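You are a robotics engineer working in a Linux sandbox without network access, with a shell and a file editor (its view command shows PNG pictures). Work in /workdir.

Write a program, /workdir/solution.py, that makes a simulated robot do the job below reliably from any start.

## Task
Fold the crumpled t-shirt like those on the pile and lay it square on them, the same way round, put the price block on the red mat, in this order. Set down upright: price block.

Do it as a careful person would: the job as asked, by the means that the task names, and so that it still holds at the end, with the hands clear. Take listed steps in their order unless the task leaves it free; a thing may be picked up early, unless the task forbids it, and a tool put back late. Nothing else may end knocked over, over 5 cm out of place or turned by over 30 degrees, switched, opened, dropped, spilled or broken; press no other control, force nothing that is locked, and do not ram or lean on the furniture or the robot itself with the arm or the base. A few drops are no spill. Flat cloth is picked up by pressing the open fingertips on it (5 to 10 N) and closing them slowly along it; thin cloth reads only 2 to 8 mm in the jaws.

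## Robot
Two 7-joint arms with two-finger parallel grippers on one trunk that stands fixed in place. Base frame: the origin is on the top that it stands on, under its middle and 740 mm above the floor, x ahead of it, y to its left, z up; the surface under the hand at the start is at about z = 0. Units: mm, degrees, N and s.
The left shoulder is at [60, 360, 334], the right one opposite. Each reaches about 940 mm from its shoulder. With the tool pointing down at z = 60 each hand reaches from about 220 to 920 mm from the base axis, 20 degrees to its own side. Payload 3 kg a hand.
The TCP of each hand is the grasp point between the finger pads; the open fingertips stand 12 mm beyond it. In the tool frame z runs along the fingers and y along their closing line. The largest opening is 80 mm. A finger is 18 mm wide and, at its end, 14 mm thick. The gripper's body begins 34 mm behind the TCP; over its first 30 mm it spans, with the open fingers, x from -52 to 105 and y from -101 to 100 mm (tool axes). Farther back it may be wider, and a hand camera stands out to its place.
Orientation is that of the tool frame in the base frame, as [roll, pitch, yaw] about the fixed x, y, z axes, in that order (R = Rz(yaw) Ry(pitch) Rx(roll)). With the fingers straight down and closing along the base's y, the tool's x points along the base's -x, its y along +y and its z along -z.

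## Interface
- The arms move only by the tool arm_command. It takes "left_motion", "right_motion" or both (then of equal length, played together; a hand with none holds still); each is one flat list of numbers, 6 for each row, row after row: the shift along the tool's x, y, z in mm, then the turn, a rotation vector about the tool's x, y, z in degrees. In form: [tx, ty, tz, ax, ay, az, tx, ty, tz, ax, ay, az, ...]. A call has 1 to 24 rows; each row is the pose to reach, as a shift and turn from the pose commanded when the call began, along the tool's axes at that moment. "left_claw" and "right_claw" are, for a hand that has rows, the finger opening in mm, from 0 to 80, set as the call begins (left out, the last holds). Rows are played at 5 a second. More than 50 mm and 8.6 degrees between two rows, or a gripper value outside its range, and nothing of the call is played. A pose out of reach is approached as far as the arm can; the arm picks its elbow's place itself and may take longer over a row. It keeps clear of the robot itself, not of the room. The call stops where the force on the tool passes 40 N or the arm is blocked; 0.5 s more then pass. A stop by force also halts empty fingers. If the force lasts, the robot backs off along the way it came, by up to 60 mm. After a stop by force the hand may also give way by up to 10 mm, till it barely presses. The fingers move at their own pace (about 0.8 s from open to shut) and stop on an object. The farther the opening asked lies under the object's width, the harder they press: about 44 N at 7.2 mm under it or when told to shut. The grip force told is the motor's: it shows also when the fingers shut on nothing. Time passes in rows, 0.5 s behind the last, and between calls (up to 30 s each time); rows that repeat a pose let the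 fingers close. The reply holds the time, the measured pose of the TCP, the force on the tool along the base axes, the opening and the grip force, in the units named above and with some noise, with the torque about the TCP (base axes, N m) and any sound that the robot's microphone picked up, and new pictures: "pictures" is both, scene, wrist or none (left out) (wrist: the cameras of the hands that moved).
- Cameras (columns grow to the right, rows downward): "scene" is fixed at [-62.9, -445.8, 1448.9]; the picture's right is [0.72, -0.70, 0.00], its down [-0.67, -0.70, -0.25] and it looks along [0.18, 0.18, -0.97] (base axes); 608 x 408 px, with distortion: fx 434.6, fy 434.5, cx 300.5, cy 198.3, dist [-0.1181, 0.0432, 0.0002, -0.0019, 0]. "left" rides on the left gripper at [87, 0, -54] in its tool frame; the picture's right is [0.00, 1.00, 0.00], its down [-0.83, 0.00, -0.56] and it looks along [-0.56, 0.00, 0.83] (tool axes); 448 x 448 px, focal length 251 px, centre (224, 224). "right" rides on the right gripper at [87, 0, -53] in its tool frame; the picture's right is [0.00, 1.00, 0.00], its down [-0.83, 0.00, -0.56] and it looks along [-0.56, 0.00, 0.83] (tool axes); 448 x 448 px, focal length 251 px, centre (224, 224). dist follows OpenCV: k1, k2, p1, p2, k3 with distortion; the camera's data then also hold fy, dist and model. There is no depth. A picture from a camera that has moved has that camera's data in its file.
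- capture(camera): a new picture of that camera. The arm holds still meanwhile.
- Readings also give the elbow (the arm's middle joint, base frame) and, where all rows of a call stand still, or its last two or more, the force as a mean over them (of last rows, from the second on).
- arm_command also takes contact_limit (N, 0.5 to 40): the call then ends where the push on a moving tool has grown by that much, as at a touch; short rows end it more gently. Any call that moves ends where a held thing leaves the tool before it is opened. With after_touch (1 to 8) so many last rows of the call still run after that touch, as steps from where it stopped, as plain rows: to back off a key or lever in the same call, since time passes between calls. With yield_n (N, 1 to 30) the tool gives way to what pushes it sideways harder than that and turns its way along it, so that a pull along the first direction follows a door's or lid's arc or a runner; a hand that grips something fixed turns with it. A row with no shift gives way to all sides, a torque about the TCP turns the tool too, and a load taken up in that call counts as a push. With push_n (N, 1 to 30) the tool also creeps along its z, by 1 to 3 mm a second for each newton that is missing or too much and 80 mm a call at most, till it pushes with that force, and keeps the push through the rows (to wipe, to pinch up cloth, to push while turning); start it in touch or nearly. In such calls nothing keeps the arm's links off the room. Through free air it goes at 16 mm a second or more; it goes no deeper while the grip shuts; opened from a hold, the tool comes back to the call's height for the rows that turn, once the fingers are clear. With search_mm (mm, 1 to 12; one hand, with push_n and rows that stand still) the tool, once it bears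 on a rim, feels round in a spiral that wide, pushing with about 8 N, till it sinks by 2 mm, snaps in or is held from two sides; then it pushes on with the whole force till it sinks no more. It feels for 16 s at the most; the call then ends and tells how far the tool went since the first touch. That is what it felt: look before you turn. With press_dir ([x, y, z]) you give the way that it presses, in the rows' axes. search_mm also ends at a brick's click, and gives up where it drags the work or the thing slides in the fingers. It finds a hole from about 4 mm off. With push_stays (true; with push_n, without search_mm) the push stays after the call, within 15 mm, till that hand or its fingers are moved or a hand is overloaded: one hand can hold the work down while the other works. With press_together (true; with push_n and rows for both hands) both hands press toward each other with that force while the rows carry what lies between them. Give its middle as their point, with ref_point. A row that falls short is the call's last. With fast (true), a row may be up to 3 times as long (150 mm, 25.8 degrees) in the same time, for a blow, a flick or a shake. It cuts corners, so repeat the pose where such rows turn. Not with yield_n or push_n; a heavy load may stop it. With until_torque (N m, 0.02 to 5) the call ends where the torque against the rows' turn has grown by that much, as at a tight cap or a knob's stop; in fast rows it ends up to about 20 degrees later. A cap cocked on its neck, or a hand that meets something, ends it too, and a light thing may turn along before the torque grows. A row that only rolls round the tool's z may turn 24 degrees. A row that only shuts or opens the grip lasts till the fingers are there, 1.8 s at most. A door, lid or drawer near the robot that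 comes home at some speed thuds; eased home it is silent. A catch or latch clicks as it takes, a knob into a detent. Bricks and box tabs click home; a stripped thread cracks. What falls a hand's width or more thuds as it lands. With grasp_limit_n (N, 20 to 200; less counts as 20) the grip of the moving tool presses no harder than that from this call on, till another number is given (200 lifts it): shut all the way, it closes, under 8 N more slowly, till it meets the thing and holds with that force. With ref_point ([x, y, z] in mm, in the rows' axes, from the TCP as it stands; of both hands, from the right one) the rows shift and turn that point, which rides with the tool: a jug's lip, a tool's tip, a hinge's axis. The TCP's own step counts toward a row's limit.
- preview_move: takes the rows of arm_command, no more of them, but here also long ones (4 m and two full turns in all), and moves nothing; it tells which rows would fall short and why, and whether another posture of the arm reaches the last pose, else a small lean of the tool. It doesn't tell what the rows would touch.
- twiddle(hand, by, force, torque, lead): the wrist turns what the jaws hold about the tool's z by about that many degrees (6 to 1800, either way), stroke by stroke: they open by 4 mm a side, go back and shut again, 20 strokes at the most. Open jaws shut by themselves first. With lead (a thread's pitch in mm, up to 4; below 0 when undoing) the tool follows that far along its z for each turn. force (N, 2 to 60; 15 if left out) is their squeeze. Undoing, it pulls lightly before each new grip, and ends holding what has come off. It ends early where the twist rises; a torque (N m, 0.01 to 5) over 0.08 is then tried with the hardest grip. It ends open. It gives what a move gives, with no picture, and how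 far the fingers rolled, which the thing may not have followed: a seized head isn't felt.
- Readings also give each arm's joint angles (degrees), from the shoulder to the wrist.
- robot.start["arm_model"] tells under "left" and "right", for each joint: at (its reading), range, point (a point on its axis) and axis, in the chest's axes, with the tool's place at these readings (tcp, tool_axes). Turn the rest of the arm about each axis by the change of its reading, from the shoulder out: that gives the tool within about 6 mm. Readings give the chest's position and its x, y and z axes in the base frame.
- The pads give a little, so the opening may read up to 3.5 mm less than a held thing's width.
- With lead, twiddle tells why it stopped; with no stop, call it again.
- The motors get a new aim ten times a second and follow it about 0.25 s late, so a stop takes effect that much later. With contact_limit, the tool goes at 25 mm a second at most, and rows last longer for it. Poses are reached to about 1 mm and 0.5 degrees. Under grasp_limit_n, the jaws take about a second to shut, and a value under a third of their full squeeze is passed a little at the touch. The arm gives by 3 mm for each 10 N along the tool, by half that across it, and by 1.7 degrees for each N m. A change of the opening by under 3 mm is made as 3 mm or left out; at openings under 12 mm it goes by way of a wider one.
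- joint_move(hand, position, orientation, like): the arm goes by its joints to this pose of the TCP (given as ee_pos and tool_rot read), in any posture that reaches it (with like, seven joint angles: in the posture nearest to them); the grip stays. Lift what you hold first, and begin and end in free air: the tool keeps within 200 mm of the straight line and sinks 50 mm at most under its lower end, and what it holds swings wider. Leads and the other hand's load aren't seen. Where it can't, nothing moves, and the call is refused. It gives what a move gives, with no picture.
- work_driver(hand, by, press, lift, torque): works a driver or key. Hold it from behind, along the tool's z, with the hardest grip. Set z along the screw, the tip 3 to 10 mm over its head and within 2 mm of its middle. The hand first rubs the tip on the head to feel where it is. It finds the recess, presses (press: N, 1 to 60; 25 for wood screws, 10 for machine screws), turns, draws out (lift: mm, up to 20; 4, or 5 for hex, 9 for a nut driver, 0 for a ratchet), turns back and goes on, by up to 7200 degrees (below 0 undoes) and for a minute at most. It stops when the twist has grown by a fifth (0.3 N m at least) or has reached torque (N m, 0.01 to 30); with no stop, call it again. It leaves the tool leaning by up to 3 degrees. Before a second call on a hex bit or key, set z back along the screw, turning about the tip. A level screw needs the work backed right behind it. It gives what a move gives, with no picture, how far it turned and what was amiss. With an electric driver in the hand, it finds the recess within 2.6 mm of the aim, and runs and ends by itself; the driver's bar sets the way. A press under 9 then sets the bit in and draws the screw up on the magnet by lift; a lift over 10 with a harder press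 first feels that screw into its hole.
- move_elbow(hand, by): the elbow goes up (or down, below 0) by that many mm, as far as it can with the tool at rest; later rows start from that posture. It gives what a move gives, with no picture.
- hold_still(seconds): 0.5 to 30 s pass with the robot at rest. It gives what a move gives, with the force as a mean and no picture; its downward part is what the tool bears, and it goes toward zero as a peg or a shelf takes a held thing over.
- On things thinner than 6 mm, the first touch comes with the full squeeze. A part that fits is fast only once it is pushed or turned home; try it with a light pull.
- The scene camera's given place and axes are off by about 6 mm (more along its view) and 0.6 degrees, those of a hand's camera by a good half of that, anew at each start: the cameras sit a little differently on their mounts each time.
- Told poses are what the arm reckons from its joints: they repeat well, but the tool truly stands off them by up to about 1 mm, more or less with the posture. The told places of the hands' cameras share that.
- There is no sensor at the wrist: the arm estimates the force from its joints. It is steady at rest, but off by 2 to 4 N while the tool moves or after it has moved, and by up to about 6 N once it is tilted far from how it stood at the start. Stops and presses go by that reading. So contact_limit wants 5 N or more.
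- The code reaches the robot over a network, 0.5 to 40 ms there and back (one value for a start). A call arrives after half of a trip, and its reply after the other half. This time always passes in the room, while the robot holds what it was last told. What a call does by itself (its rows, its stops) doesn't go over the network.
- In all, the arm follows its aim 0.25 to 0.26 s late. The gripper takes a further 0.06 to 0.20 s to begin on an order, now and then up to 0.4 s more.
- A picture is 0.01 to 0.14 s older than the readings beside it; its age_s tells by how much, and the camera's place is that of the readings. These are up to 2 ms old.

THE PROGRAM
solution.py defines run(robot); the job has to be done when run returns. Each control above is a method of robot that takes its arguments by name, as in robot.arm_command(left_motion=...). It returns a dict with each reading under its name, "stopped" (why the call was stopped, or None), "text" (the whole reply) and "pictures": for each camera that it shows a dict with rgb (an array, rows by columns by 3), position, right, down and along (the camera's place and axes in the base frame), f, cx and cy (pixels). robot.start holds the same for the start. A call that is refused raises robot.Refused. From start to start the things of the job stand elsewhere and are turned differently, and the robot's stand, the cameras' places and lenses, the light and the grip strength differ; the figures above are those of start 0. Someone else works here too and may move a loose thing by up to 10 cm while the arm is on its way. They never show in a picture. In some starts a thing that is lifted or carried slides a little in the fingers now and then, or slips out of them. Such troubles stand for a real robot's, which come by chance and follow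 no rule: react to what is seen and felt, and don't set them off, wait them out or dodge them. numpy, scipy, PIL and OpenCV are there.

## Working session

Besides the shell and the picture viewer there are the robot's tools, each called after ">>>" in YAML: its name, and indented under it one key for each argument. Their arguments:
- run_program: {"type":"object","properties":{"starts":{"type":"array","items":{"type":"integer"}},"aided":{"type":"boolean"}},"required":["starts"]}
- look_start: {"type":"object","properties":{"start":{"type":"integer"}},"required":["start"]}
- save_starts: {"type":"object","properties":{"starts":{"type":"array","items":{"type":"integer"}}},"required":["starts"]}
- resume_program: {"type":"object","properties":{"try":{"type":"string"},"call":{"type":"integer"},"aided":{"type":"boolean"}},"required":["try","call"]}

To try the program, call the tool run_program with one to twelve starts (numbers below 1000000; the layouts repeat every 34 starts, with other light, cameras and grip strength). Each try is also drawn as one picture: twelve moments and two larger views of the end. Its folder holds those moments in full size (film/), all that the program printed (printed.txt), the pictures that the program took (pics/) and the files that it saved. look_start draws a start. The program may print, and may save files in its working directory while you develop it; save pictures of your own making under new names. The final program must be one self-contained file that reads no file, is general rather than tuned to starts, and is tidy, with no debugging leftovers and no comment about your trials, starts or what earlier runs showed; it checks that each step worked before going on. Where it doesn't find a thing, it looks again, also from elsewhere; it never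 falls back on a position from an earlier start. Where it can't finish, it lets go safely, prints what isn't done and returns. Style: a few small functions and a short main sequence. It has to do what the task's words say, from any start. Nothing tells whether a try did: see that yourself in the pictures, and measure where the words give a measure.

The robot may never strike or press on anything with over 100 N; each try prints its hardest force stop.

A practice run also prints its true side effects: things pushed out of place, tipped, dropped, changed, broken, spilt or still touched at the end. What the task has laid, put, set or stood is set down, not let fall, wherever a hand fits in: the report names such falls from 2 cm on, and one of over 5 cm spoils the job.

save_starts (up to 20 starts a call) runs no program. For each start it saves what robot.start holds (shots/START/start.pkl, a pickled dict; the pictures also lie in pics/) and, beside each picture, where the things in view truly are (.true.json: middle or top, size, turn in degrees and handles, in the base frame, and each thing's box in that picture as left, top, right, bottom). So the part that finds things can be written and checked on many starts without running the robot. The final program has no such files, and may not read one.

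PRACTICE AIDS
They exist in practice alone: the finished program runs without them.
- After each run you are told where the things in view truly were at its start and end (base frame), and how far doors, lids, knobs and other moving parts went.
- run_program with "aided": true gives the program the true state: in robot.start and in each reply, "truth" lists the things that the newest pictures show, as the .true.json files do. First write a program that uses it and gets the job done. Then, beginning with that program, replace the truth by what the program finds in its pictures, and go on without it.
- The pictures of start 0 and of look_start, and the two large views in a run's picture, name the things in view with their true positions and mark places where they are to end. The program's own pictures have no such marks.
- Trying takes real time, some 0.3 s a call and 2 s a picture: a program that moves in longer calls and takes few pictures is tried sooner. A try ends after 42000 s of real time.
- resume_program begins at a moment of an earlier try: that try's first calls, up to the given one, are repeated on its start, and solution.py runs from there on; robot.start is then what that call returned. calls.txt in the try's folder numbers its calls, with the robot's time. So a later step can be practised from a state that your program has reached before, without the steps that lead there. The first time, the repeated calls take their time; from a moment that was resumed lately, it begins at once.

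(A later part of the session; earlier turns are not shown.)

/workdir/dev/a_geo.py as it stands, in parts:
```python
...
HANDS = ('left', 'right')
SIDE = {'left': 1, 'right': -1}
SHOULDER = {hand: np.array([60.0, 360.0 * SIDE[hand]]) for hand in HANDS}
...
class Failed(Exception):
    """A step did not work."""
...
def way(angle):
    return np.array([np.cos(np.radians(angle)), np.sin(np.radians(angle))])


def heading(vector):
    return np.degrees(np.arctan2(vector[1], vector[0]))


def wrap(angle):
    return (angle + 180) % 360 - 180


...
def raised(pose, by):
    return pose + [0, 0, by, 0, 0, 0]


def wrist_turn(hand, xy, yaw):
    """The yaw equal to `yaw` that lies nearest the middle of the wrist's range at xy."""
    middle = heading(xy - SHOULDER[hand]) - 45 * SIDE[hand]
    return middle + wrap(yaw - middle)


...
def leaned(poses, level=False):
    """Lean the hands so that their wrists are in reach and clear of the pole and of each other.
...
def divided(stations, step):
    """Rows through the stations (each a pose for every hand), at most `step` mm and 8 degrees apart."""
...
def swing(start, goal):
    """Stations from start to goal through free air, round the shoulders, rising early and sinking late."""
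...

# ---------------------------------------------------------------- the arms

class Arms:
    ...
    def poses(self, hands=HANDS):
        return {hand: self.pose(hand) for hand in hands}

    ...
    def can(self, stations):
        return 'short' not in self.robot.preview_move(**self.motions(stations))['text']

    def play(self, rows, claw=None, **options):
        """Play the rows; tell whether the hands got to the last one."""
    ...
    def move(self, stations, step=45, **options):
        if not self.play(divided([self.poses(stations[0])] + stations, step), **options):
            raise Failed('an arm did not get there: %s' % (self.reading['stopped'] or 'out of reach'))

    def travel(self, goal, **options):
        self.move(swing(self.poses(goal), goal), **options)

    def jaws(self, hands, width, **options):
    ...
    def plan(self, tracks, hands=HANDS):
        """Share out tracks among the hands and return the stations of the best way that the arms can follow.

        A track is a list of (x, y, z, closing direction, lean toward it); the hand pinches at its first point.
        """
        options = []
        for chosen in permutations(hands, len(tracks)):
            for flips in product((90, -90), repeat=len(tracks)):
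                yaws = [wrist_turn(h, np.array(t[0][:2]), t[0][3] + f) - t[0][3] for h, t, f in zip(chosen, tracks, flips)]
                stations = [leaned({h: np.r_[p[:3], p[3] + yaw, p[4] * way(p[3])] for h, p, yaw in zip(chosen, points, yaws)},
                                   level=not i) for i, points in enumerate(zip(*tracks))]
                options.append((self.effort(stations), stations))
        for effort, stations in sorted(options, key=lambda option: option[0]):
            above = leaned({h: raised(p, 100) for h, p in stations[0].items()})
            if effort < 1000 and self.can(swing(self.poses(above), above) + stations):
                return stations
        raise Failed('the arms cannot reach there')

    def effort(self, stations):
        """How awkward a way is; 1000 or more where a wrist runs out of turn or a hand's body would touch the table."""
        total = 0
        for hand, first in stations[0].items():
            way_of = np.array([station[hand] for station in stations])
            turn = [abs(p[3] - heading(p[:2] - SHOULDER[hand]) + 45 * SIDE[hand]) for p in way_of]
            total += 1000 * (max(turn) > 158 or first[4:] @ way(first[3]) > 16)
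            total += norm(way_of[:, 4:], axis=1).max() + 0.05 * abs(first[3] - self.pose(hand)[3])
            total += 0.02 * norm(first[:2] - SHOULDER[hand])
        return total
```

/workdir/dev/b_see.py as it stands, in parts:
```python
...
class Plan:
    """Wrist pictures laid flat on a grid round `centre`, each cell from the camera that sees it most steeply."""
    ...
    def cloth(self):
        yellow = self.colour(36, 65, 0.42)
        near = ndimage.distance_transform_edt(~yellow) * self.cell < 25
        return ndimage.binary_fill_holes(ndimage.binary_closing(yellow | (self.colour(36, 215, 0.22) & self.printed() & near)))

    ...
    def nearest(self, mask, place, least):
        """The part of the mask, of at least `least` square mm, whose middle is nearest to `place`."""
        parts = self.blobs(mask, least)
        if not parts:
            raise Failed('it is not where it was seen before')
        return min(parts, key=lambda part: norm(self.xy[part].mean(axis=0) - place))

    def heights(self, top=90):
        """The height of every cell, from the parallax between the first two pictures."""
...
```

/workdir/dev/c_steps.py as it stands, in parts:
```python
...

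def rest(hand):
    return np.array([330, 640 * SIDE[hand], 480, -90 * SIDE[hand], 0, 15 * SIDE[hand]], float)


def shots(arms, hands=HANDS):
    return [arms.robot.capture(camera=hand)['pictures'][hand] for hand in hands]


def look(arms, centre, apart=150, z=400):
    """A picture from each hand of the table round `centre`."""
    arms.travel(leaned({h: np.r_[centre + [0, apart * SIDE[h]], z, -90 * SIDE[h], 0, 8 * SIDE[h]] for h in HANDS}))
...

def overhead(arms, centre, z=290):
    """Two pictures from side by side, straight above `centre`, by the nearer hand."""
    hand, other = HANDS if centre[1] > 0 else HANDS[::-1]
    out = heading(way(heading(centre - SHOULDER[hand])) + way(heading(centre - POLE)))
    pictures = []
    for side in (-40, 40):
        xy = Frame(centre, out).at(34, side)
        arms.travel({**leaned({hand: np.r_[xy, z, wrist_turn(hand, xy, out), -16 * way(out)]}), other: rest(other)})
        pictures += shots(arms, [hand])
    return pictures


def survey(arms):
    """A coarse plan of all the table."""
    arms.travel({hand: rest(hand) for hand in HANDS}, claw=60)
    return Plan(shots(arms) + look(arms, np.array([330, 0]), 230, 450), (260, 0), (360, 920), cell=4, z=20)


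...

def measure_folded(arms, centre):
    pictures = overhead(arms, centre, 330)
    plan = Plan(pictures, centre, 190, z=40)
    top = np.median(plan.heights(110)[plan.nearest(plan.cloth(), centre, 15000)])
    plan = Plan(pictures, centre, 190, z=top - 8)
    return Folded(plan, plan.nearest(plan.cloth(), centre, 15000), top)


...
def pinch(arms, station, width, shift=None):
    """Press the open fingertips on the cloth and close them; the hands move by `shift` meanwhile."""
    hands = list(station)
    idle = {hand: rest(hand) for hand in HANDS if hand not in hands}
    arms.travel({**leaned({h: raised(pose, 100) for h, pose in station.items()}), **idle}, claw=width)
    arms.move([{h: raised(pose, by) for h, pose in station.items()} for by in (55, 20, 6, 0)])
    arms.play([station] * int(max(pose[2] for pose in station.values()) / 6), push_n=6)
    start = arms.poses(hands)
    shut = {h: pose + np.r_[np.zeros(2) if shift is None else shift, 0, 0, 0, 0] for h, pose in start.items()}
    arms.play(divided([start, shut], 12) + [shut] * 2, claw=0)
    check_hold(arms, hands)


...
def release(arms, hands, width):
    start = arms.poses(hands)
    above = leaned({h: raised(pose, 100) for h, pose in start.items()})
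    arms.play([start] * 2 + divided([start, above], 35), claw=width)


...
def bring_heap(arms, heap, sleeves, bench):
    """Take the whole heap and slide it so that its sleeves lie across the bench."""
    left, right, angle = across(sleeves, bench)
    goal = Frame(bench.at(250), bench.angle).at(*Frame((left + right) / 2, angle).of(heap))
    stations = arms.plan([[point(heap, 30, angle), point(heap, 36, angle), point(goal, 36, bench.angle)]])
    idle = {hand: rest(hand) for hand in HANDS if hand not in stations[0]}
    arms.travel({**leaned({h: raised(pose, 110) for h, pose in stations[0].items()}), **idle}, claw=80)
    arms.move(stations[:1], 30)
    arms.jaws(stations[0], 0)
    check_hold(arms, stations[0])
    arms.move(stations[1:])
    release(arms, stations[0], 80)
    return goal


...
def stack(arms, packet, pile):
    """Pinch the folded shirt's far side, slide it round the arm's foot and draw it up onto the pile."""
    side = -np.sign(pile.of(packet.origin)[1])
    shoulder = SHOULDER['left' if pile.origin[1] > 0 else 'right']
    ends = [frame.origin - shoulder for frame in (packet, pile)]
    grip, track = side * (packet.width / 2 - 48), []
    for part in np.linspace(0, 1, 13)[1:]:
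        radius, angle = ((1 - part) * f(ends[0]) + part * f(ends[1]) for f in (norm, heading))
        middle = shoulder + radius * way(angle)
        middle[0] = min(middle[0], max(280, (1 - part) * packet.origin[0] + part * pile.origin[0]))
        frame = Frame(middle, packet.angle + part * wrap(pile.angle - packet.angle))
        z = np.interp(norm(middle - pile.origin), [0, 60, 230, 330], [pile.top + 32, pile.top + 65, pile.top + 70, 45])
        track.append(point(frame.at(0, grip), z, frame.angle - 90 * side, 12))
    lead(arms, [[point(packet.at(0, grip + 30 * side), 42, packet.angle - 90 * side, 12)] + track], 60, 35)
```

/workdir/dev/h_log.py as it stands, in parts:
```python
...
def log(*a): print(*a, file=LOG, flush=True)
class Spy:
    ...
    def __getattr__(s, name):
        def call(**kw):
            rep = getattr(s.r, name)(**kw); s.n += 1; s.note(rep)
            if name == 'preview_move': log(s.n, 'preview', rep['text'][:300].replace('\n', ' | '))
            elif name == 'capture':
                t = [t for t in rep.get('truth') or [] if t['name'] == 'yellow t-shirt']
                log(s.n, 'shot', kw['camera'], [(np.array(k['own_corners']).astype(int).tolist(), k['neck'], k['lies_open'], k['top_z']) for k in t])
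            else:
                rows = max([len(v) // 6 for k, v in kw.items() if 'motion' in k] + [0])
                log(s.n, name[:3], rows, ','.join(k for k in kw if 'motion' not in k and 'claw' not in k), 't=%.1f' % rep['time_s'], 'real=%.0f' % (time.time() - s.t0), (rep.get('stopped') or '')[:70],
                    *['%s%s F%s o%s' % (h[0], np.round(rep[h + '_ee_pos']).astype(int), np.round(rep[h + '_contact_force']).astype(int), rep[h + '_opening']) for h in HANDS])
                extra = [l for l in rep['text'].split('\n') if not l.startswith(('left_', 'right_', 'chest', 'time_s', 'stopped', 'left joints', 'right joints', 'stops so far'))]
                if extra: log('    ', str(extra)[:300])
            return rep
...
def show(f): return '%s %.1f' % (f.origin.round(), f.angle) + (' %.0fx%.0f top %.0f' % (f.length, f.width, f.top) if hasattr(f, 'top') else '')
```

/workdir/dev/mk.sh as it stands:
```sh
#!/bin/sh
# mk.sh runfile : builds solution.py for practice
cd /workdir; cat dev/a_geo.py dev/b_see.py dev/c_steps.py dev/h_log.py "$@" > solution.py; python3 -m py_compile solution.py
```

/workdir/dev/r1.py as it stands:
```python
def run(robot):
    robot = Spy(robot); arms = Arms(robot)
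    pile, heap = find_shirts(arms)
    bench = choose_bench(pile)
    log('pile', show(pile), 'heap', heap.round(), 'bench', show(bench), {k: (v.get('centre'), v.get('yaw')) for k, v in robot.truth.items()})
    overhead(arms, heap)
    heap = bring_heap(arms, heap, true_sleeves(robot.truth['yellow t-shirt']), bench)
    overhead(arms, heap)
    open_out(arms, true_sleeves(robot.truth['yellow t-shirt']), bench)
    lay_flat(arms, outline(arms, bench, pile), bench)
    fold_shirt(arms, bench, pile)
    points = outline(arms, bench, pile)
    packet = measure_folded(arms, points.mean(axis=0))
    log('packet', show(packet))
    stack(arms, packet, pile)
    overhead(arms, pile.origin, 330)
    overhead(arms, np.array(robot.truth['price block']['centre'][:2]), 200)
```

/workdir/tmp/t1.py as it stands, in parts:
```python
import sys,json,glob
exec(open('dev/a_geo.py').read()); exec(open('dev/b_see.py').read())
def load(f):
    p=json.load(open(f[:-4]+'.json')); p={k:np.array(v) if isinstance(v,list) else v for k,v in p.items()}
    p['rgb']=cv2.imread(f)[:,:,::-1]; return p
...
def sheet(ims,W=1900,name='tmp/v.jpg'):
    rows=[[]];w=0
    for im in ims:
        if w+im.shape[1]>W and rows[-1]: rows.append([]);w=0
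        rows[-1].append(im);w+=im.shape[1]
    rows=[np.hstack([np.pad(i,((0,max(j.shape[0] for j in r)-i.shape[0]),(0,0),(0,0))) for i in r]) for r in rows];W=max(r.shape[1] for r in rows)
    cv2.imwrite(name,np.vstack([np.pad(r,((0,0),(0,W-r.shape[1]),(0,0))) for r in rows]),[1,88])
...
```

```bash
cd /workdir; for n in 4 2 9; do echo "#### $n"; grep -v " shot " runs/012_start$n/log.txt | cut -c1-330; done
```

```text
#### 4
1 arm 21  t=5.1 real=25  l[330 640 479] F[ 0  0 -1] o60.0 r[ 330 -640  480] F[-1  0 -2] o60.0
4 arm 12  t=8.3 real=36  l[332 230 450] F[1 2 0] o60.0 r[ 328 -230  450] F[ 0 -2 -1] o60.0
7 arm 24  t=14.0 real=62  l[330 640 479] F[ 1  0 -1] o60.0 r[ 235 -665  329] F[-1 -1 -1] o60.0
9 arm 4  t=15.4 real=70  l[330 640 480] F[ 1  0 -2] o60.0 r[ 304 -625  330] F[ 0 -2 -1] o60.0
pile [ 243. -615.] 21.3 224x186 top 33 heap [192. -70.] bench [595.   0.] 180.0 {'yellow t-shirt': ([188.0, -71.0, 28.0], None), 'price block': ([10.0, -755.0, 17.0], 105.0), 'red mat': (None, -90.0), 'folded yellow t-shirt1': ([250.0, -614.0, 31.0], -68.0), 'folded yellow t-shirt0': ([258.0, -606.0, 10.0], -71.0)}
11 arm 16  t=19.7 real=89  l[330 640 480] F[ 1  1 -2] o60.0 r[239 -94 291] F[ 0  0 -2] o60.0
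13 arm 4  t=21.1 real=97  l[330 640 480] F[ 0  1 -2] o60.0 r[208 -20 290] F[ 0 -1 -1] o60.0
== heap
15 preview left hand would fall short: row 4, 5, 6, 7 (row 4: the arm would meet the other arm; short by 237.0 mm and 6.0 degrees; another posture of the arm reaches the last pose)
16 preview every row is in reach
      {'right': [192, -70, 30, 113, 0, 0]}
      {'right': [192, -70, 36, 113, 0, 0]}
      {'right': [391, -6, 36, 90, 0, 0]}
17 arm 20  t=26.5 real=122  l[440  -4 290] F[ 0  0 -1] o60.0 r[ 330 -640  478] F[ 2 -1 -2] o60.0
19 arm 4  t=28.7 real=130  l[465  73 290] F[ 0 -1  0] o60.0 r[ 329 -641  480] F[ 0 -1 -2] o60.0
== open
21 preview left hand would fall short: row 4 (row 4: the arm would meet the other arm; short by 87.0 mm and 27.0 degrees; another posture of the arm reaches the last pose) | right hand would fall short: row 3, 4 (row 3: the arm would meet the other arm; short by 12.0 mm and 1.0 degrees; another posture of the ar
22 preview every row is in reach
      {'right': [345, -102, 20, 90, 0, 0], 'left': [345, 102, 20, -90, 0, 0]}
      {'right': [455, -235, 305, 90, 0, 0], 'left': [455, 235, 305, -90, 0, 0]}
      {'right': [280, -200, 60, 90, -12, -9], 'left': [280, 200, 60, -90, -12, 9]}
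23 arm 13  t=33.0 real=147  l[394 151 399] F[1 1 0] o60.0 r[ 392 -150  399] F[ 0  1 -1] o60.0
== flat
hem [435.   0.] 180.0 320 0.994
26 preview every row is in reach
      {'right': [428, -142, 20, 90, 0, 0], 'left': [428, 142, 20, -90, 0, 0]}
      {'right': [160, -142, 402, 90, 0, 0], 'left': [160, 142, 402, -90, 0, 0]}
      {'right': [570, -142, 26, 90, 0, 0], 'left': [570, 142, 26, -90, 0, 0]}
== side1
  grip 42 135 87
  grip 308 167 87
27 preview left hand would fall short: row 2, 3 (row 2: the arm would meet the other arm; short by 49.0 mm and 11.0 degrees; another posture of the arm reaches the last pose)
28 preview left hand would fall short: row 2, 3, 4 (row 2: the arm would meet the other arm; short by 48.0 mm and 11.0 degrees; another posture of the arm reaches the last pose)
29 preview left hand would fall short: row 2, 3 (row 2: the arm would meet the other arm; short by 70.0 mm and 16.0 degrees; another posture of the arm reaches the last pose)
30 preview left hand would fall short: row 2, 3, 4 (row 2: the arm would meet the other arm; short by 69.0 mm and 16.0 degrees; another posture of the arm reaches the last pose) | right hand would fall short: row 4 (row 4: the arm would meet the other arm; short by 87.0 mm and 15.0 degrees; another posture of th
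31 preview every row is in reach
      {'left': [553, -153, 21, -180, 0, 0], 'right': [287, -185, 21, 180, -10, 0]}
      {'left': [553, -93, 59, -180, 0, 0], 'right': [287, -93, 83, 180, 0, 0]}
      {'left': [553, -51, 28, -180, 0, 0], 'right': [287, -19, 28, 180, 0, 0]}
== side2
  grip 42 -135 -87
  grip 308 -167 -87
32 preview every row is in reach
      {'left': [553, 153, 21, -180, 0, 0], 'right': [287, 185, 21, 180, 0, 0]}
      {'left': [553, 93, 59, -180, 0, 0], 'right': [287, 93, 83, 180, 0, 0]}
      {'left': [553, 51, 28, -180, 0, 0], 'right': [287, 19, 28, 180, 0, 0]}
== half
strip [595.   0.] 180.0 180 0.989 414 82
33 preview every row is in reach
      {'right': [209, -73, 26, 90, 0, 2], 'left': [209, 73, 26, -90, 0, -2]}
      {'right': [376, -73, 159, 90, 0, 3], 'left': [376, 73, 159, -90, 0, -2]}
      {'right': [513, -73, 42, 90, 0, 3], 'left': [513, 73, 42, -90, 0, -2]}
34 arm 13  t=38.5 real=185  l[534 -50 330] F[ 0  0 -1] o60.0 r[ 331 -640  481] F[ 0 -1 -2] o60.0
36 arm 4  t=40.1 real=189  l[561  27 331] F[ 1  0 -1] o60.0 r[ 330 -640  480] F[ 0 -2 -2] o60.0
== stack
38 preview every row is in reach
      {'right': [515, -74, 42, 0, 0, 12]}
      {'right': [387, -466, 100, 11, -2, 12]}
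      {'right': [259, -656, 65, 21, -4, 11]}
39 arm 24  t=45.7 real=203  l[401 591 473] F[1 1 0] o60.0 r[  28 -785  270] F[-1 -1 -2] o60.0
40 arm 4  t=47.0 real=205  l[330 640 480] F[ 1  0 -2] o60.0 r[ -31 -786  200] F[ 0  0 -2] o60.0
42 arm 4  t=48.5 real=212  l[330 640 480] F[ 2  0 -3] o60.0 r[  48 -791  199] F[ 0  0 -1] o60.0
#### 2
1 arm 21  t=5.1 real=16  l[329 639 480] F[-1 -1  1] o60.1 r[ 329 -640  480] F[-1 -1  0] o60.1
4 arm 12  t=8.2 real=28  l[331 231 451] F[ 2  1 -1] o60.1 r[ 331 -230  450] F[1 1 0] o60.1
7 arm 24  t=13.8 real=52  l[103 604 329] F[3 0 1] o60.1 r[ 332 -641  478] F[1 0 0] o60.1
9 arm 4  t=15.1 real=60  l[ 22 610 331] F[ 3 -1  0] o60.1 r[ 330 -640  481] F[2 0 0] o60.1
pile [ 59. 570.] 167.6 226x185 top 38 heap [145.  97.] bench [58.  0.] 0.0 {'yellow t-shirt': ([143.0, 95.0, 28.0], None), 'price block': ([382.0, 768.0, 17.0], 27.0), 'red mat': (None, 90.0), 'folded yellow t-shirt1': ([61.0, 572.0, 31.0], 77.0), 'folded yellow t-shirt0': ([51.0, 573.0, 10.0], 74.0)}
11 arm 21  t=21.0 real=85  l[166  48 289] F[2 1 0] o60.1 r[ 330 -640  480] F[1 0 0] o60.1
13 arm 4  t=23.1 real=97  l[191 124 290] F[ 1 -2  1] o60.1 r[ 330 -640  480] F[ 0 -1  0] o60.1
== heap
15 preview right hand would fall short: row 4, 5, 6, 7 (row 4: the arm would meet the other arm; short by 186.0 mm and 7.0 degrees; another posture of the arm reaches the last pose)
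16 preview every row is in reach
      {'left': [145, 97, 30, -50, -8, 9]}
      {'left': [145, 97, 36, -50, -5, 11]}
      {'left': [269, 4, 36, -90, 0, 0]}
17 arm 16  t=27.1 real=113  l[330 639 481] F[ 2 -1  1] o60.1 r[280 -67 288] F[0 0 1] o60.1
19 arm 4  t=28.5 real=118  l[330 639 480] F[2 0 0] o60.1 r[247   5 290] F[0 0 1] o60.1
== open
21 preview left hand would fall short: row 3, 4, 7, 8, 9, 10, 11, 12 (row 3: the arm would meet the other arm; short by 47.0 mm and 1.0 degrees; no clear posture reaches the last pose from here; it does with the tool turned by [0.0, 30.0, 0.0] degrees about the base axes) | right hand would fall short: row 4, 8,
22 preview every row is in reach
      {'left': [308, 102, 20, -90, 0, 0], 'right': [308, -102, 20, 90, 0, 0]}
      {'left': [198, 235, 305, -90, -15, 13], 'right': [198, -235, 305, 90, -15, -13]}
      {'left': [373, 200, 60, -90, 0, 0], 'right': [373, -200, 60, 90, 0, 0]}
23 arm 15  t=32.6 real=141  l[257 151 403] F[1 0 0] o60.1 r[ 259 -150  400] F[-1 -1 -1] o60.1
== flat
hem [218.   0.] 0.0 320 0.994
26 preview left hand would fall short: row 2, 7, 8 (row 2: the arm would meet the other arm; short by 78.0 mm and 14.0 degrees; another posture of the arm reaches the last pose) | right hand would fall short: row 2 (row 2: the arm would meet the other arm; short by 61.0 mm and 23.0 degrees; another posture of th
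27 preview every row is in reach
      {'left': [225, 142, 20, -90, 0, 14], 'right': [225, -142, 20, 90, 0, -14]}
      {'left': [493, 142, 402, -90, 0, 0], 'right': [493, -142, 402, 90, 0, 0]}
      {'left': [83, 142, 26, -90, -37, 15], 'right': [83, -142, 26, 90, -32, -18]}
== side1
  grip 42 135 87
  grip 302 167 87
28 preview every row is in reach
      {'right': [100, 153, 21, 0, 0, 0], 'left': [360, 185, 21, -180, 0, 0]}
      {'right': [100, 93, 59, 0, -8, -7], 'left': [360, 93, 83, -180, 0, 0]}
      {'right': [100, 51, 28, 0, -15, -8], 'left': [360, 19, 28, -180, 0, 0]}
== side2
  grip 42 -135 -87
  grip 308 -167 -87
29 preview left hand would fall short: row 3 (row 3: the arm would meet the other arm; short by 105.0 mm and 19.0 degrees; another posture of the arm reaches the last pose)
30 preview left hand would fall short: row 3, 4, 5 (row 3: the arm would meet the other arm; short by 105.0 mm and 19.0 degrees; another posture of the arm reaches the last pose)
31 preview left hand would fall short: row 3, 9 (row 3: the arm would meet the other arm; short by 21.0 mm and 4.0 degrees; another posture of the arm reaches the last pose)
32 preview left hand would fall short: row 3, 4 (row 3: the arm would meet the other arm; short by 21.0 mm and 4.0 degrees; another posture of the arm reaches the last pose)
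33 preview left hand would fall short: row 3, 4, 5, 6, 7 (row 3: the arm would meet the other arm; short by 8.0 mm and 1.0 degrees; another posture of the arm reaches the last pose)
34 preview every row is in reach
      {'right': [100, -153, 21, 0, -40, 0], 'left': [366, -185, 21, 0, -12, 0]}
      {'right': [100, -93, 59, 0, -18, -11], 'left': [366, -93, 83, 0, 0, 0]}
      {'right': [100, -51, 28, 0, -17, 2], 'left': [366, -19, 28, 0, 0, 0]}
== half
strip [58.  0.] 0.0 180 0.989 414 192
35 preview every row is in reach
      {'left': [444, 73, 26, -90, -8, -3], 'right': [444, -73, 26, 90, -8, 2]}
      {'left': [387, 73, 159, -90, 0, -3], 'right': [387, -73, 159, 90, 0, 2]}
      {'left': [250, 73, 42, -90, 0, -3], 'right': [250, -73, 42, 90, 0, 2]}
36 arm 15  t=37.7 real=181  l[330 640 480] F[ 3 -1 -1] o60.1 r[298 -17 329] F[ 0 -1  0] o60.1
38 arm 4  t=39.1 real=187  l[331 640 480] F[ 1  0 -2] o60.1 r[256  52 330] F[0 0 0] o60.1
== stack
40 preview left hand would fall short: row 4, 5, 6, 7 (row 4: the arm would meet the other arm; short by 139.0 mm and 15.0 degrees; another posture of the arm reaches the last pose)
41 preview right hand would fall short: row 12, 13, 14, 15, 16, 17 (row 12: the arm is stretched; short by 30.0 mm and 7.0 degrees; no clear posture reaches the last pose from here)
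42 preview right hand would fall short: row 12, 13, 14, 15, 16, 17 (row 12: the arm is stretched; short by 30.0 mm and 9.0 degrees; no clear posture reaches the last pose from here)
FAILED stack the arms cannot reach there
43 arm 24  t=45.4 real=203  l[433 776 200] F[ 1 -1  1] o60.1 r[ 330 -641  476] F[ 0 -1  0] o60.1
45 arm 4  t=47.5 real=211  l[368 818 201] F[1 0 0] o60.1 r[ 330 -640  479] F[ 1 -1 -1] o60.1
#### 9
1 arm 17  t=4.0 real=13  l[330 640 479] F[0 0 0] o60.2 r[ 330 -640  480] F[ 1  1 -1] o60.2
4 arm 12  t=7.1 real=29  l[330 230 451] F[-1  1 -2] o60.2 r[ 332 -230  449] F[ 0  0 -1] o60.2
7 arm 12  t=11.0 real=42  l[250  41 330] F[0 3 1] o60.2 r[ 331 -640  479] F[-1  1 -2] o60.2
9 arm 4  t=13.1 real=50  l[275 116 329] F[0 0 0] o60.2 r[ 329 -640  480] F[ 0  1 -2] o60.2
pile [225.  94.] 156.6 223x183 top 38 heap [ 285. -386.] bench [ 205. -290.] 30.0 {'yellow t-shirt': ([288.0, -385.0, 28.0], None), 'price block': ([453.0, 296.0, 17.0], 5.0), 'red mat': (None, 90.0), 'folded yellow t-shirt1': ([229.0, 92.0, 31.0], 68.0), 'folded yellow t-shirt0': ([220.0, 88.0, 10.0], 65.0)}
11 arm 20  t=18.3 real=67  l[329 641 480] F[ 0 -1  0] o60.2 r[ 295 -438  290] F[0 1 0] o60.2
13 arm 4  t=19.6 real=74  l[330 639 480] F[0 1 0] o60.2 r[ 335 -368  290] F[ 1  0 -1] o60.2
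== heap
15 preview left hand would fall short: row 4, 5, 6, 7 (row 4: the arm would meet the other arm; short by 206.0 mm and 2.0 degrees; another posture of the arm reaches the last pose)
16 preview left hand would fall short: row 4, 5, 6, 7 (row 4: the arm would meet the other arm; short by 208.0 mm and 27.0 degrees; another posture of the arm reaches the last pose)
17 preview every row is in reach
      {'right': [285, -386, 30, -90, 0, 40]}
      {'right': [285, -386, 36, -90, -25, 3]}
      {'right': [380, -184, 36, -60, 0, 0]}
18 arm 4  t=21.4 real=88  l[329 640 480] F[0 1 0] o60.2 r[ 408 -285  291] F[-1  2  0] o60.2
20 arm 4  t=22.7 real=92  l[330 641 480] F[1 1 0] o60.2 r[ 417 -206  290] F[ 2  0 -1] o60.2
== open
22 preview every row is in reach
      {'left': [371, -77, 20, -60, 0, 0], 'right': [473, -253, 20, -60, 0, 0]}
      {'left': [209, -16, 305, -60, 0, 0], 'right': [444, -424, 305, -60, 0, 0]}
      {'left': [378, 41, 60, -60, 0, 0], 'right': [578, -306, 60, -60, 0, 0]}
23 arm 18  t=27.2 real=107  l[376 -41 400] F[-1  2  0] o60.2 r[ 377 -340  400] F[1 1 0] o60.2
== flat
hem [ 344. -210.] 30.0 320 0.997
26 preview every row is in reach
      {'left': [279, -84, 20, -60, 0, 0], 'right': [421, -329, 20, 120, 0, 0]}
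      {'left': [511, 50, 402, -60, 0, 0], 'right': [653, -195, 402, 120, 0, 0]}
      {'left': [156, -155, 26, -60, 0, 0], 'right': [298, -400, 26, 120, -20, 3]}
== side1
  grip 42 135 87
  grip 302 167 87
27 preview left hand would fall short: row 1, 2 (row 1: the arm would meet the other arm; short by 4.0 mm and 1.0 degrees; another posture of the arm reaches the last pose)
28 preview left hand would fall short: row 2 (row 2: the arm would meet the other arm; short by 70.0 mm and 13.0 degrees; another posture of the arm reaches the last pose)
29 preview left hand would fall short: row 1, 2, 10, 11 (row 1: the arm would meet the other arm; short by 4.0 mm and 2.0 degrees; no clear posture reaches the last pose from here; it does with the tool turned by [-15.0, 4.0, 0.0] degrees about the base axes)
30 preview left hand would fall short: row 10, 11 (row 10: the arm would meet the robot's body; short by 17.0 mm and 0.0 degrees; no clear posture reaches the last pose from here; it does with the tool turned by [-15.0, 4.0, 0.0] degrees about the base axes) | right hand would fall short: row 8 (row 8: the arm w
31 preview every row is in reach
      {'right': [165, -136, 21, 30, -19, -11], 'left': [374, 21, 21, -150, 0, 0]}
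      {'right': [195, -188, 59, 30, -18, -23], 'left': [420, -58, 83, -150, 0, 0]}
      {'right': [216, -225, 28, 30, -23, -20], 'left': [457, -123, 28, -150, -1, 0]}
== side2
  grip 42 -135 -87
  grip 308 -167 -87
32 preview left hand would fall short: row 2 (row 2: the arm would meet the other arm; short by 45.0 mm and 14.0 degrees; another posture of the arm reaches the last pose)
33 preview left hand would fall short: row 2 (row 2: the arm would meet the other arm; short by 19.0 mm and 6.0 degrees; another posture of the arm reaches the last pose)
34 preview left hand would fall short: row 5 (row 5: the arm is stretched; short by 42.0 mm and 6.0 degrees; another posture of the arm reaches the last pose)
35 preview left hand would fall short: row 5 (row 5: the arm is stretched; short by 40.0 mm and 7.0 degrees; another posture of the arm reaches the last pose)
FAILED side2 the arms cannot reach there
== half
strip [ 205. -290.] 30.0 180 0.989 414 192
36 preview left hand would fall short: row 10, 11, 12 (row 10: the arm would meet the other arm; short by 61.0 mm and 0.0 degrees; another posture of the arm reaches the last pose)
37 preview every row is in reach
      {'right': [503, -34, 26, 120, -5, -7], 'left': [576, -160, 26, -60, -8, -3]}
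      {'right': [453, -62, 159, 120, 2, -3], 'left': [526, -189, 159, -60, -1, 1]}
      {'right': [335, -131, 42, 120, 2, -3], 'left': [408, -257, 42, -60, -1, 1]}
38 arm 18  t=33.5 real=151  l[327 640 480] F[1 2 0] o60.2 r[ 404 -235  330] F[ 1  0 -3] o60.2
40 arm 4  t=34.8 real=157  l[330 640 480] F[-1  2  0] o60.2 r[ 403 -155  330] F[0 0 1] o60.2
== stack
42 preview every row is in reach
      {'right': [332, -130, 42, 30, 6, -10]}
      {'right': [295, -4, 105, 3, 1, -12]}
      {'right': [243, 134, 70, -23, -5, -11]}
43 arm 16  t=39.0 real=174  l[496 264 200] F[0 1 1] o60.2 r[ 330 -640  479] F[2 2 0] o60.2
45 arm 4  t=40.3 real=179  l[478 343 200] F[ 2 -1  0] o60.2 r[ 330 -640  480] F[ 2  2 -1] o60.2
```

```bash
cd /workdir; python3 - <<'E'
s=open('dev/a_geo.py').read()
s=s.replace('''# ---------------------------------------------------------------- the arms
''','''def rest(hand):
    return np.array([330, 640 * SIDE[hand], 480, -90 * SIDE[hand], 0, 15 * SIDE[hand]], float)


def over(station, by=100):
    return leaned({hand: raised(pose, by) for hand, pose in station.items()})


# ---------------------------------------------------------------- the arms
''')
s=s.replace('''    def travel(self, goal, **options):
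        self.move(swing(self.poses(goal), goal), **options)
''','''    def route(self, goal, then=()):
        """Stations to the goal from which the stations `then` can be followed, or None. An idle hand goes to rest."""
        idle = {hand: rest(hand) for hand in HANDS}
        goal, now = {**idle, **goal}, self.poses()
        wide = {h: np.r_[SHOULDER[h] + 370 * way(12 * SIDE[h]), 420, pose[3], 0, 0] for h, pose in goal.items()}
        for hand, pose in wide.items():
            pose[3] += np.clip(0, *(np.array([-150, 150]) - twist(hand, pose)))
        for stations in (swing(now, goal), swing(now, wide)[1::2] + swing(wide, goal)):
            if self.can(stations + [{**idle, **station} for station in then]):
                return stations

    def travel(self, goal, **options):
        stations = self.route(goal)
        if stations is None:
            raise Failed('there is no free way for the arms')
        self.move(stations, **options)
''')
s=s.replace('''            above = leaned({h: raised(p, 100) for h, p in stations[0].items()})
            if effort < 1000 and self.can(swing(self.poses(above), above) + stations):
''','''            if effort < 1000 and self.route(over(stations[0]), stations):
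''')
s=s.replace('''            turn = [abs(p[3] - heading(p[:2] - SHOULDER[hand]) + 45 * SIDE[hand]) for p in way_of]
            total += 1000 * (max(turn) > 158 or first[4:] @ way(first[3]) > 16)
''','''            total += 1000 * (max(abs(twist(hand, p)) for p in way_of) > 158 or first[4:] @ way(first[3]) > 16)
''')
s=s.replace('''def wrist_turn(hand, xy, yaw):
    """The yaw equal to `yaw` that lies nearest the middle of the wrist's range at xy."""
    middle = heading(xy - SHOULDER[hand]) - 45 * SIDE[hand]
    return middle + wrap(yaw - middle)
''','''def twist(hand, pose):
    """How far the wrist is turned from the middle of its range."""
    return pose[3] - heading(pose[:2] - SHOULDER[hand]) + 45 * SIDE[hand]


def wrist_turn(hand, xy, yaw):
    """The yaw equal to `yaw` that lies nearest the middle of the wrist's range at xy."""
    return yaw - 360 * round(twist(hand, np.r_[xy, 0, yaw]) / 360)
''')
s=s.replace("total += 0.02 * norm(first[:2] - SHOULDER[hand])","total += 0.04 * norm(first[:2] - SHOULDER[hand])")
s=s.replace('''            total += norm(way_of[:, 4:], axis=1).max() + 0.05 * abs(first[3] - self.pose(hand)[3])
''','''            total += norm(first[4:]) + norm(way_of[:, 4:], axis=1).max() + 0.05 * abs(first[3] - self.pose(hand)[3])
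''')
open('dev/a_geo.py','w').write(s)
s=open('dev/c_steps.py').read()
s=s.replace('''def rest(hand):
    return np.array([330, 640 * SIDE[hand], 480, -90 * SIDE[hand], 0, 15 * SIDE[hand]], float)


''','')
s=s.replace("    hand, other = HANDS if centre[1] > 0 else HANDS[::-1]\n","    hand = hand or nearer(centre)\n").replace("def overhead(arms, centre, z=290):","def nearer(place):\n    return 'left' if place[1] > 0 else 'right'\n\n\ndef overhead(arms, centre, z=290, hand=None):")
s=s.replace("arms.travel({**leaned({hand: np.r_[xy, z, wrist_turn(hand, xy, out), -16 * way(out)]}), other: rest(other)})","arms.travel(leaned({hand: np.r_[xy, z, wrist_turn(hand, xy, out), -16 * way(out)]}))")
s=s.replace("arms.travel({hand: rest(hand) for hand in HANDS}, claw=60)","arms.travel({}, claw=60)")
s=s.replace('''    idle = {hand: rest(hand) for hand in HANDS if hand not in hands}
    arms.travel({**leaned({h: raised(pose, 100) for h, pose in station.items()}), **idle}, claw=width)
''','''    arms.travel(over(station), claw=width)
''')
s=s.replace('''    idle = {hand: rest(hand) for hand in HANDS if hand not in stations[0]}
    arms.travel({**leaned({h: raised(pose, 110) for h, pose in stations[0].items()}), **idle}, claw=80)
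''','''    arms.travel(over(stations[0]), claw=80)
''')
s=s.replace('''    above = leaned({h: raised(pose, 100) for h, pose in start.items()})
    arms.play([start] * 2 + divided([start, above], 35), claw=width)''','''    arms.play([start] * 2 + divided([start, over(start)], 35), claw=width)''')
s=s.replace("SHOULDER['left' if pile.origin[1] > 0 else 'right']","SHOULDER[nearer(pile.origin)]")
s=s.replace("def measure_folded(arms, centre):\n    pictures = overhead(arms, centre, 330)","def measure_folded(arms, centre, hand=None):\n    pictures = overhead(arms, centre, 330, hand)")
open('dev/c_steps.py','w').write(s)
s=open('dev/h_log.py').read()
s=s.replace("if name == 'preview_move': log(s.n, 'preview', rep['text'][:300].replace('\\n', ' | '))","if name == 'preview_move':\n                if 'short' in rep['text']: log(s.n, 'preview', rep['text'][:200].replace('\\n', ' | '))")
open('dev/h_log.py','w').write(s)
s=open('dev/r1.py').read()
s=s.replace("measure_folded(arms, points.mean(axis=0))","measure_folded(arms, points.mean(axis=0), nearer(pile.origin))")
open('dev/r1.py','w').write(s)
E
cat > tmp/t2.py <<'E'
exec(open('tmp/t1.py').read().split("if __name__")[0])
import time
def hshow(h,k=1,top=70):
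    im=cv2.applyColorMap(np.clip((h+6)/(top+6)*255,0,255).astype(np.uint8),cv2.COLORMAP_TURBO)
    return cv2.resize(im[::-1,::-1],None,fx=k,fy=k,interpolation=cv2.INTER_NEAREST)
if __name__=='__main__':
  ims=[]
  for r,c in (('012_start4',(192,-70)),('012_start2',(145,97)),('012_start9',(285,-386))):
    fs=sorted(glob.glob(f'runs/{r}/pics/*.png')); fs=[f for f in fs if '/000_' not in f][6:8]; print(fs)
    t=time.time(); pl=Plan([load(f) for f in fs],c,170,cell=1.5); h=pl.heights(); print(time.time()-t)
    m=pl.nearest(pl.cloth(),c,15000)
    pl2=Plan([load(f) for f in fs],c,170,cell=1.5,z=h)
    ims+= [show(pl,m,2.6),show(pl2,None,2.6),hshow(h,2.6)]
    print(np.percentile(h[~ndimage.binary_dilation(m,iterations=20)&pl.seen],[25,50,75]))
  sheet(ims)
E
python3 tmp/t2.py
```

```text
['runs/012_start4/pics/015_right.png', 'runs/012_start4/pics/017_right.png']
0.6226623058319092
[-3.  6. 36.]
['runs/012_start2/pics/015_left.png', 'runs/012_start2/pics/017_left.png']
0.4121265411376953
[ 1.5 12.  42. ]
['runs/012_start9/pics/015_right.png', 'runs/012_start9/pics/017_right.png']
0.40734219551086426
[-1.5  4.5 27. ]
```

View /workdir/tmp/v.jpg

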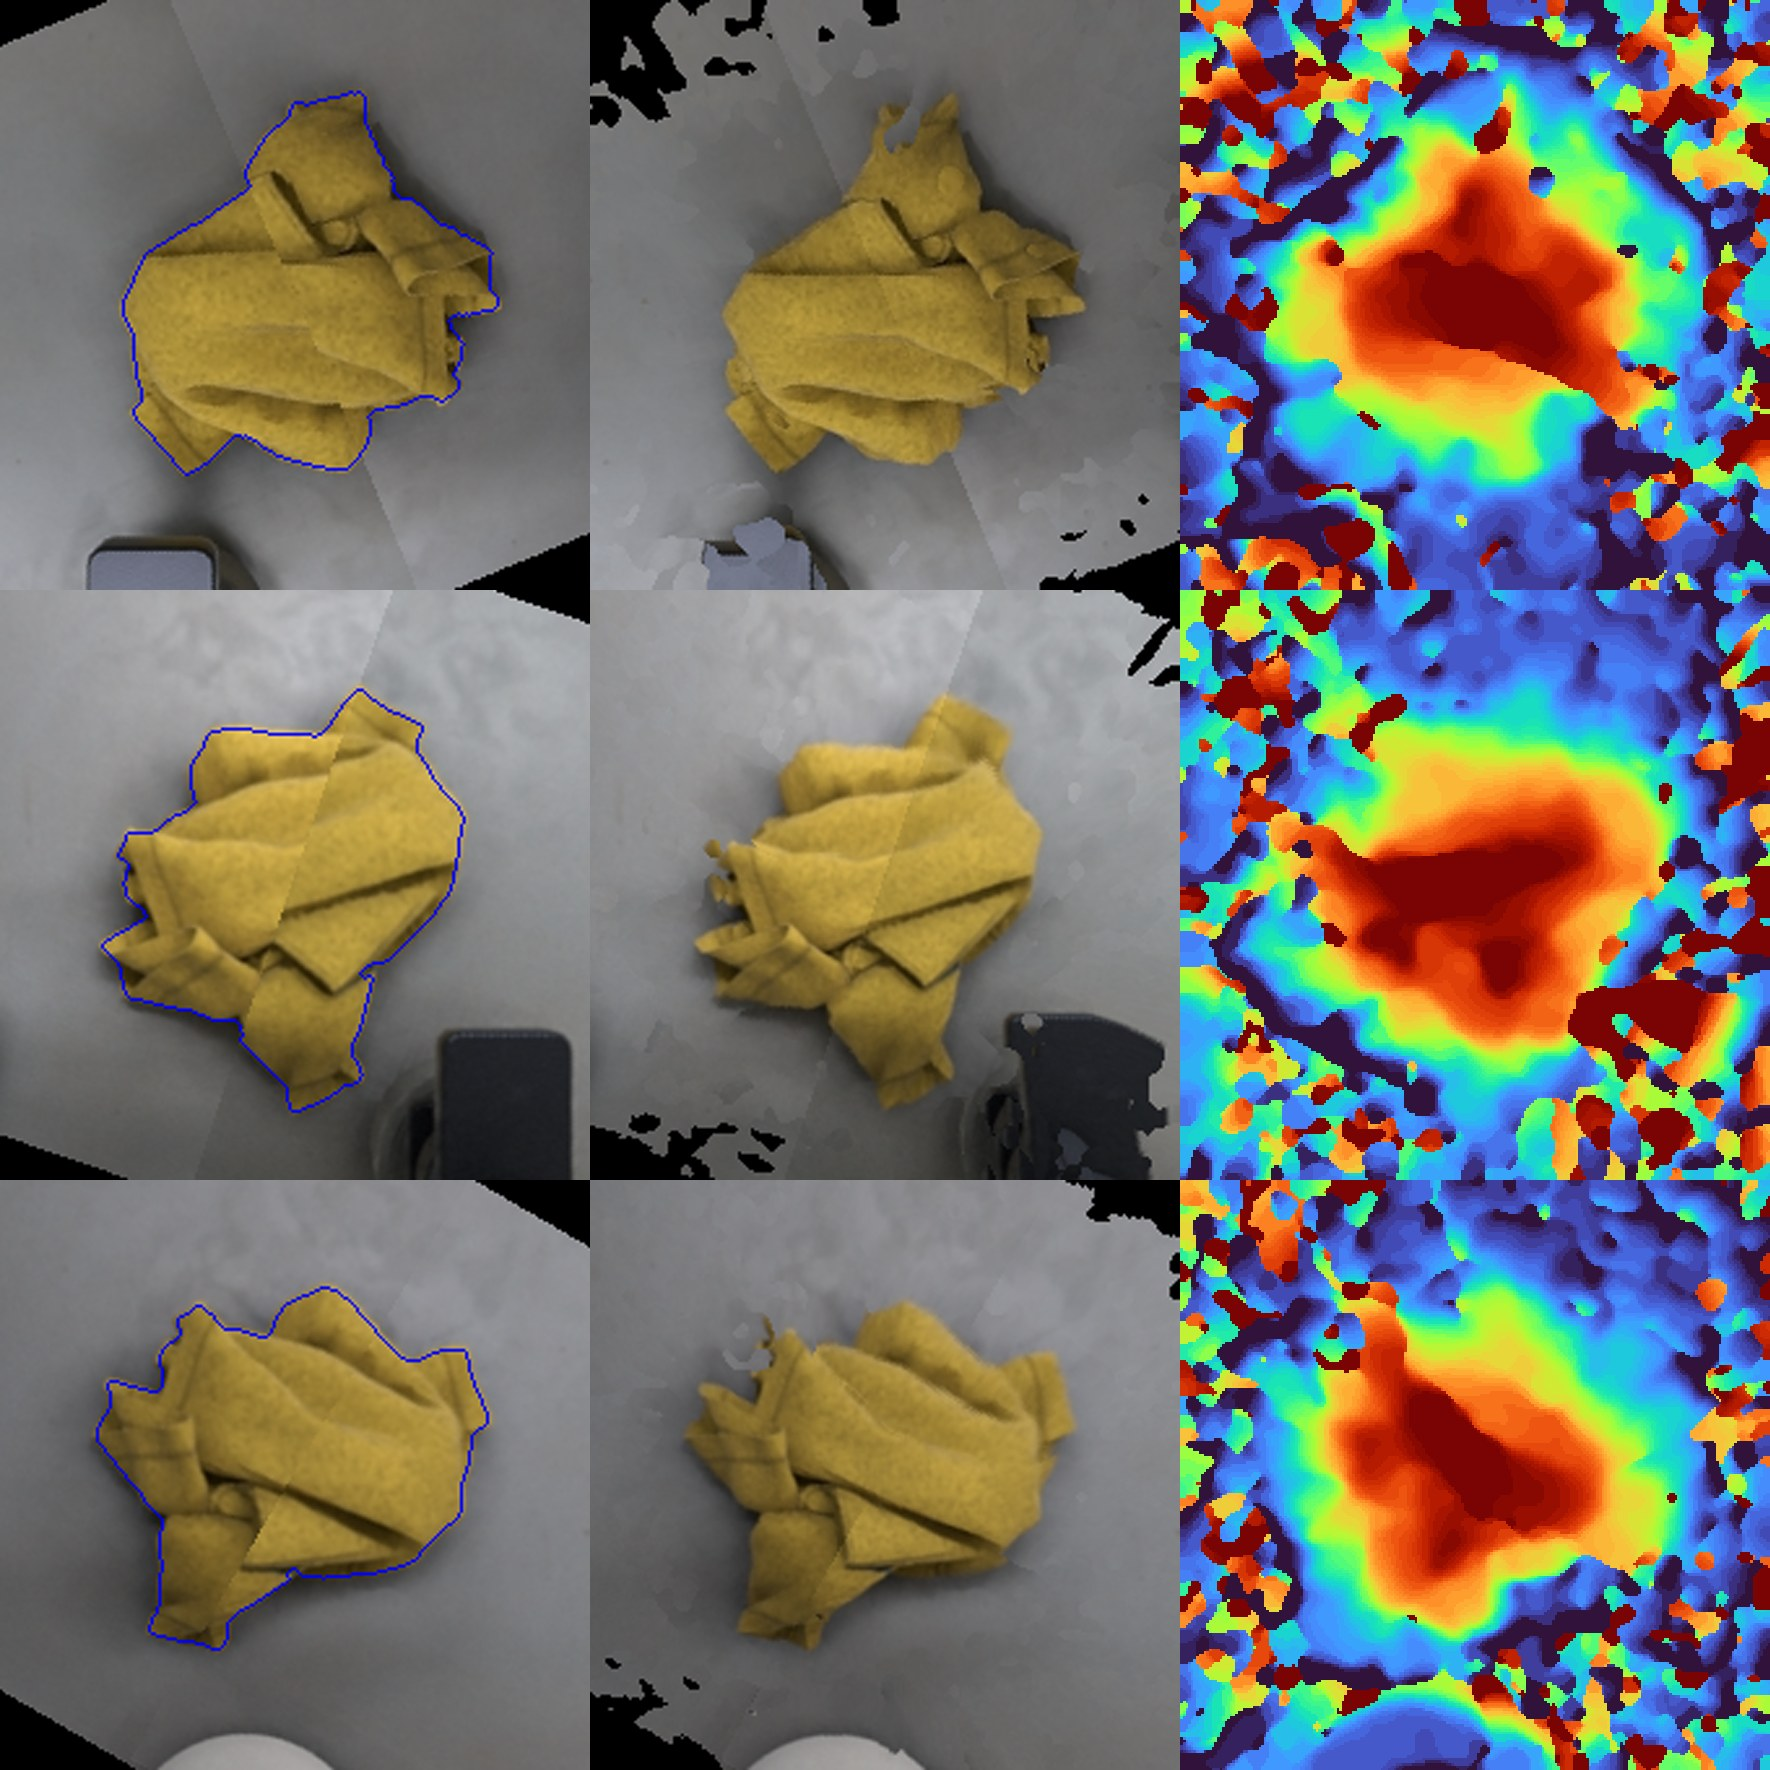

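```bash
cd /workdir; dev/mk.sh dev/r1.py
```

```text
(no output)
```

>>> run_program:
  starts: [14,29,5]
  aided: true

```text
start 14: the program ran to its end; ended at 169 s after 124 calls; force stops 0; side effects: none; picture: runs/013_start14/film.png
truly, at the start (base frame, mm): yellow t-shirt middle [204.0, -81.0, 28.0], its own corners (two of the hem, then the upper outer ends) [[138.0, -74.0, 2.0], [182.0, -155.0, 2.0], [217.0, -176.0, 1.0], [146.0, -7.0, 1.0]], the middle of its top edge [305.0, -83.0, 2.0], 20% lying open; price block middle [116.0, -693.0, 17.0], turned 145.0 degrees; red mat top [25.0, -575.0, 3.0], turned -90.0 degrees; folded yellow t-shirt middle [352.0, -546.0, 31.0], turned -106.0 degrees
truly, at the end (base frame, mm): yellow t-shirt middle [363.0, -461.0, 43.0], its own corners (two of the hem, then the upper outer ends) [[407.0, -304.0, 13.0], [446.0, -348.0, 18.0], [418.0, -458.0, 51.0], [387.0, -463.0, 57.0]], the middle of its top edge [336.0, -536.0, 73.0], 33% lying open; price block middle [116.0, -693.0, 17.0], turned 145.0 degrees; red mat top [25.0, -575.0, 3.0], turned -90.0 degrees; folded yellow t-shirt middle [352.0, -546.0, 31.0], turned -106.0 degrees; folded yellow t-shirt middle [362.0, -545.0, 10.0], turned -109.0 degrees

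start 29: the program crashed; ended at 71 s after 55 calls; force stops 0; side effects: shop shirt is still touched; picture: runs/013_start29/film.png
truly, at the start (base frame, mm): yellow t-shirt middle [221.0, -32.0, 28.0], its own corners (two of the hem, then the upper outer ends) [[156.0, -32.0, 2.0], [208.0, -108.0, 2.0], [245.0, -126.0, 1.0], [156.0, 35.0, 1.0]], the middle of its top edge [323.0, -23.0, 2.0], 21% lying open; price block middle [65.0, -742.0, 17.0], turned 76.0 degrees; red mat top [25.0, -575.0, 3.0], turned -90.0 degrees; folded yellow t-shirt middle [283.0, -537.0, 31.0], turned -69.0 degrees; folded yellow t-shirt middle [291.0, -528.0, 10.0], turned -72.0 degrees
truly, at the end (base frame, mm): yellow t-shirt middle [295.0, 4.0, 12.0], its own corners (two of the hem, then the upper outer ends) [[424.0, 168.0, 9.0], [434.0, -140.0, 1.0], [287.0, -226.0, 1.0], [249.0, 229.0, 7.0]], the middle of its top edge [294.0, -10.0, 6.0], 52% lying open; price block middle [65.0, -742.0, 17.0], turned 76.0 degrees; red mat top [25.0, -575.0, 3.0], turned -90.0 degrees; folded yellow t-shirt middle [291.0, -528.0, 10.0], turned -72.0 degrees; folded yellow t-shirt middle [283.0, -537.0, 31.0], turned -69.0 degrees
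Traceback (most recent call last):
  File "solution.py", line 622, in run
    lay_flat(arms, outline(arms, bench, pile), bench)
    ~~~~~~~~^^^^^^^^^^^^^^^^^^^^^^^^^^^^^^^^^^^^^^^^^
  File "solution.py", line 513, in lay_flat
    pinch(arms, stations[0], 34, 17 * way(hem.angle))
    ~~~~~^^^^^^^^^^^^^^^^^^^^^^^^^^^^^^^^^^^^^^^^^^^^
  File "solution.py", line 422, in pinch
    check_hold(arms, hands)
    ~~~~~~~~~~^^^^^^^^^^^^^
  File "solution.py", line 427, in check_hold
    raise Failed('the cloth is not in the jaws')
<run_path>.Failed: the cloth is not in the jaws

start 5: the program crashed; ended at 107 s after 86 calls; force stops 0; side effects: none; picture: runs/013_start5/film.png
truly, at the start (base frame, mm): yellow t-shirt middle [196.0, 23.0, 28.0], its own corners (two of the hem, then the upper outer ends) [[261.0, 25.0, 2.0], [208.0, 99.0, 2.0], [171.0, 116.0, 1.0], [262.0, -42.0, 1.0]], the middle of its top edge [94.0, 13.0, 2.0], 20% lying open; price block middle [390.0, 743.0, 17.0], turned -70.0 degrees; red mat top [375.0, 575.0, 3.0], turned 90.0 degrees; folded yellow t-shirt middle [158.0, 601.0, 31.0], turned 113.0 degrees; folded yellow t-shirt middle [150.0, 594.0, 10.0], turned 110.0 degrees
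truly, at the end (base frame, mm): yellow t-shirt middle [288.0, -8.0, 6.0], its own corners (two of the hem, then the upper outer ends) [[75.0, -160.0, 2.0], [65.0, 50.0, 18.0], [356.0, 50.0, 27.0], [374.0, -177.0, 12.0]], the middle of its top edge [482.0, 28.0, 0.0], 76% lying open; price block middle [390.0, 743.0, 17.0], turned -70.0 degrees; red mat top [375.0, 575.0, 3.0], turned 90.0 degrees
Traceback (most recent call last):
  File "solution.py", line 623, in run
    fold_shirt(arms, bench, pile)
    ~~~~~~~~~~^^^^^^^^^^^^^^^^^^^
  File "solution.py", line 560, in fold_shirt
    fold_side(arms, points, hem, -1, (width - rest_width) / 2 - half)
    ~~~~~~~~~^^^^^^^^^^^^^^^^^^^^^^^^^^^^^^^^^^^^^^^^^^^^^^^^^^^^^^^^
  File "solution.py", line 531, in fold_side
    lead(arms, tracks, 36, 30, release_to=30)
    ~~~~^^^^^^^^^^^^^^^^^^^^^^^^^^^^^^^^^^^^^
  File "solution.py", line 439, in lead
    pinch(arms, stations[0], width, shift)
    ~~~~~^^^^^^^^^^^^^^^^^^^^^^^^^^^^^^^^^
  File "solution.py", line 416, in pinch
    arms.travel(over(station), claw=width)
    ~~~~~~~~~~~^^^^^^^^^^^^^^^^^^^^^^^^^^^
  File "solution.py", line 199, in travel
    self.move(stations, **options)
    ~~~~~~~~~^^^^^^^^^^^^^^^^^^^^^
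  File "solution.py", line 182, in move
    raise Failed('an arm did not get there: %s' % (self.reading['stopped'] or 'out of reach'))
<run_path>.Failed: an arm did not get there: out of reach
```

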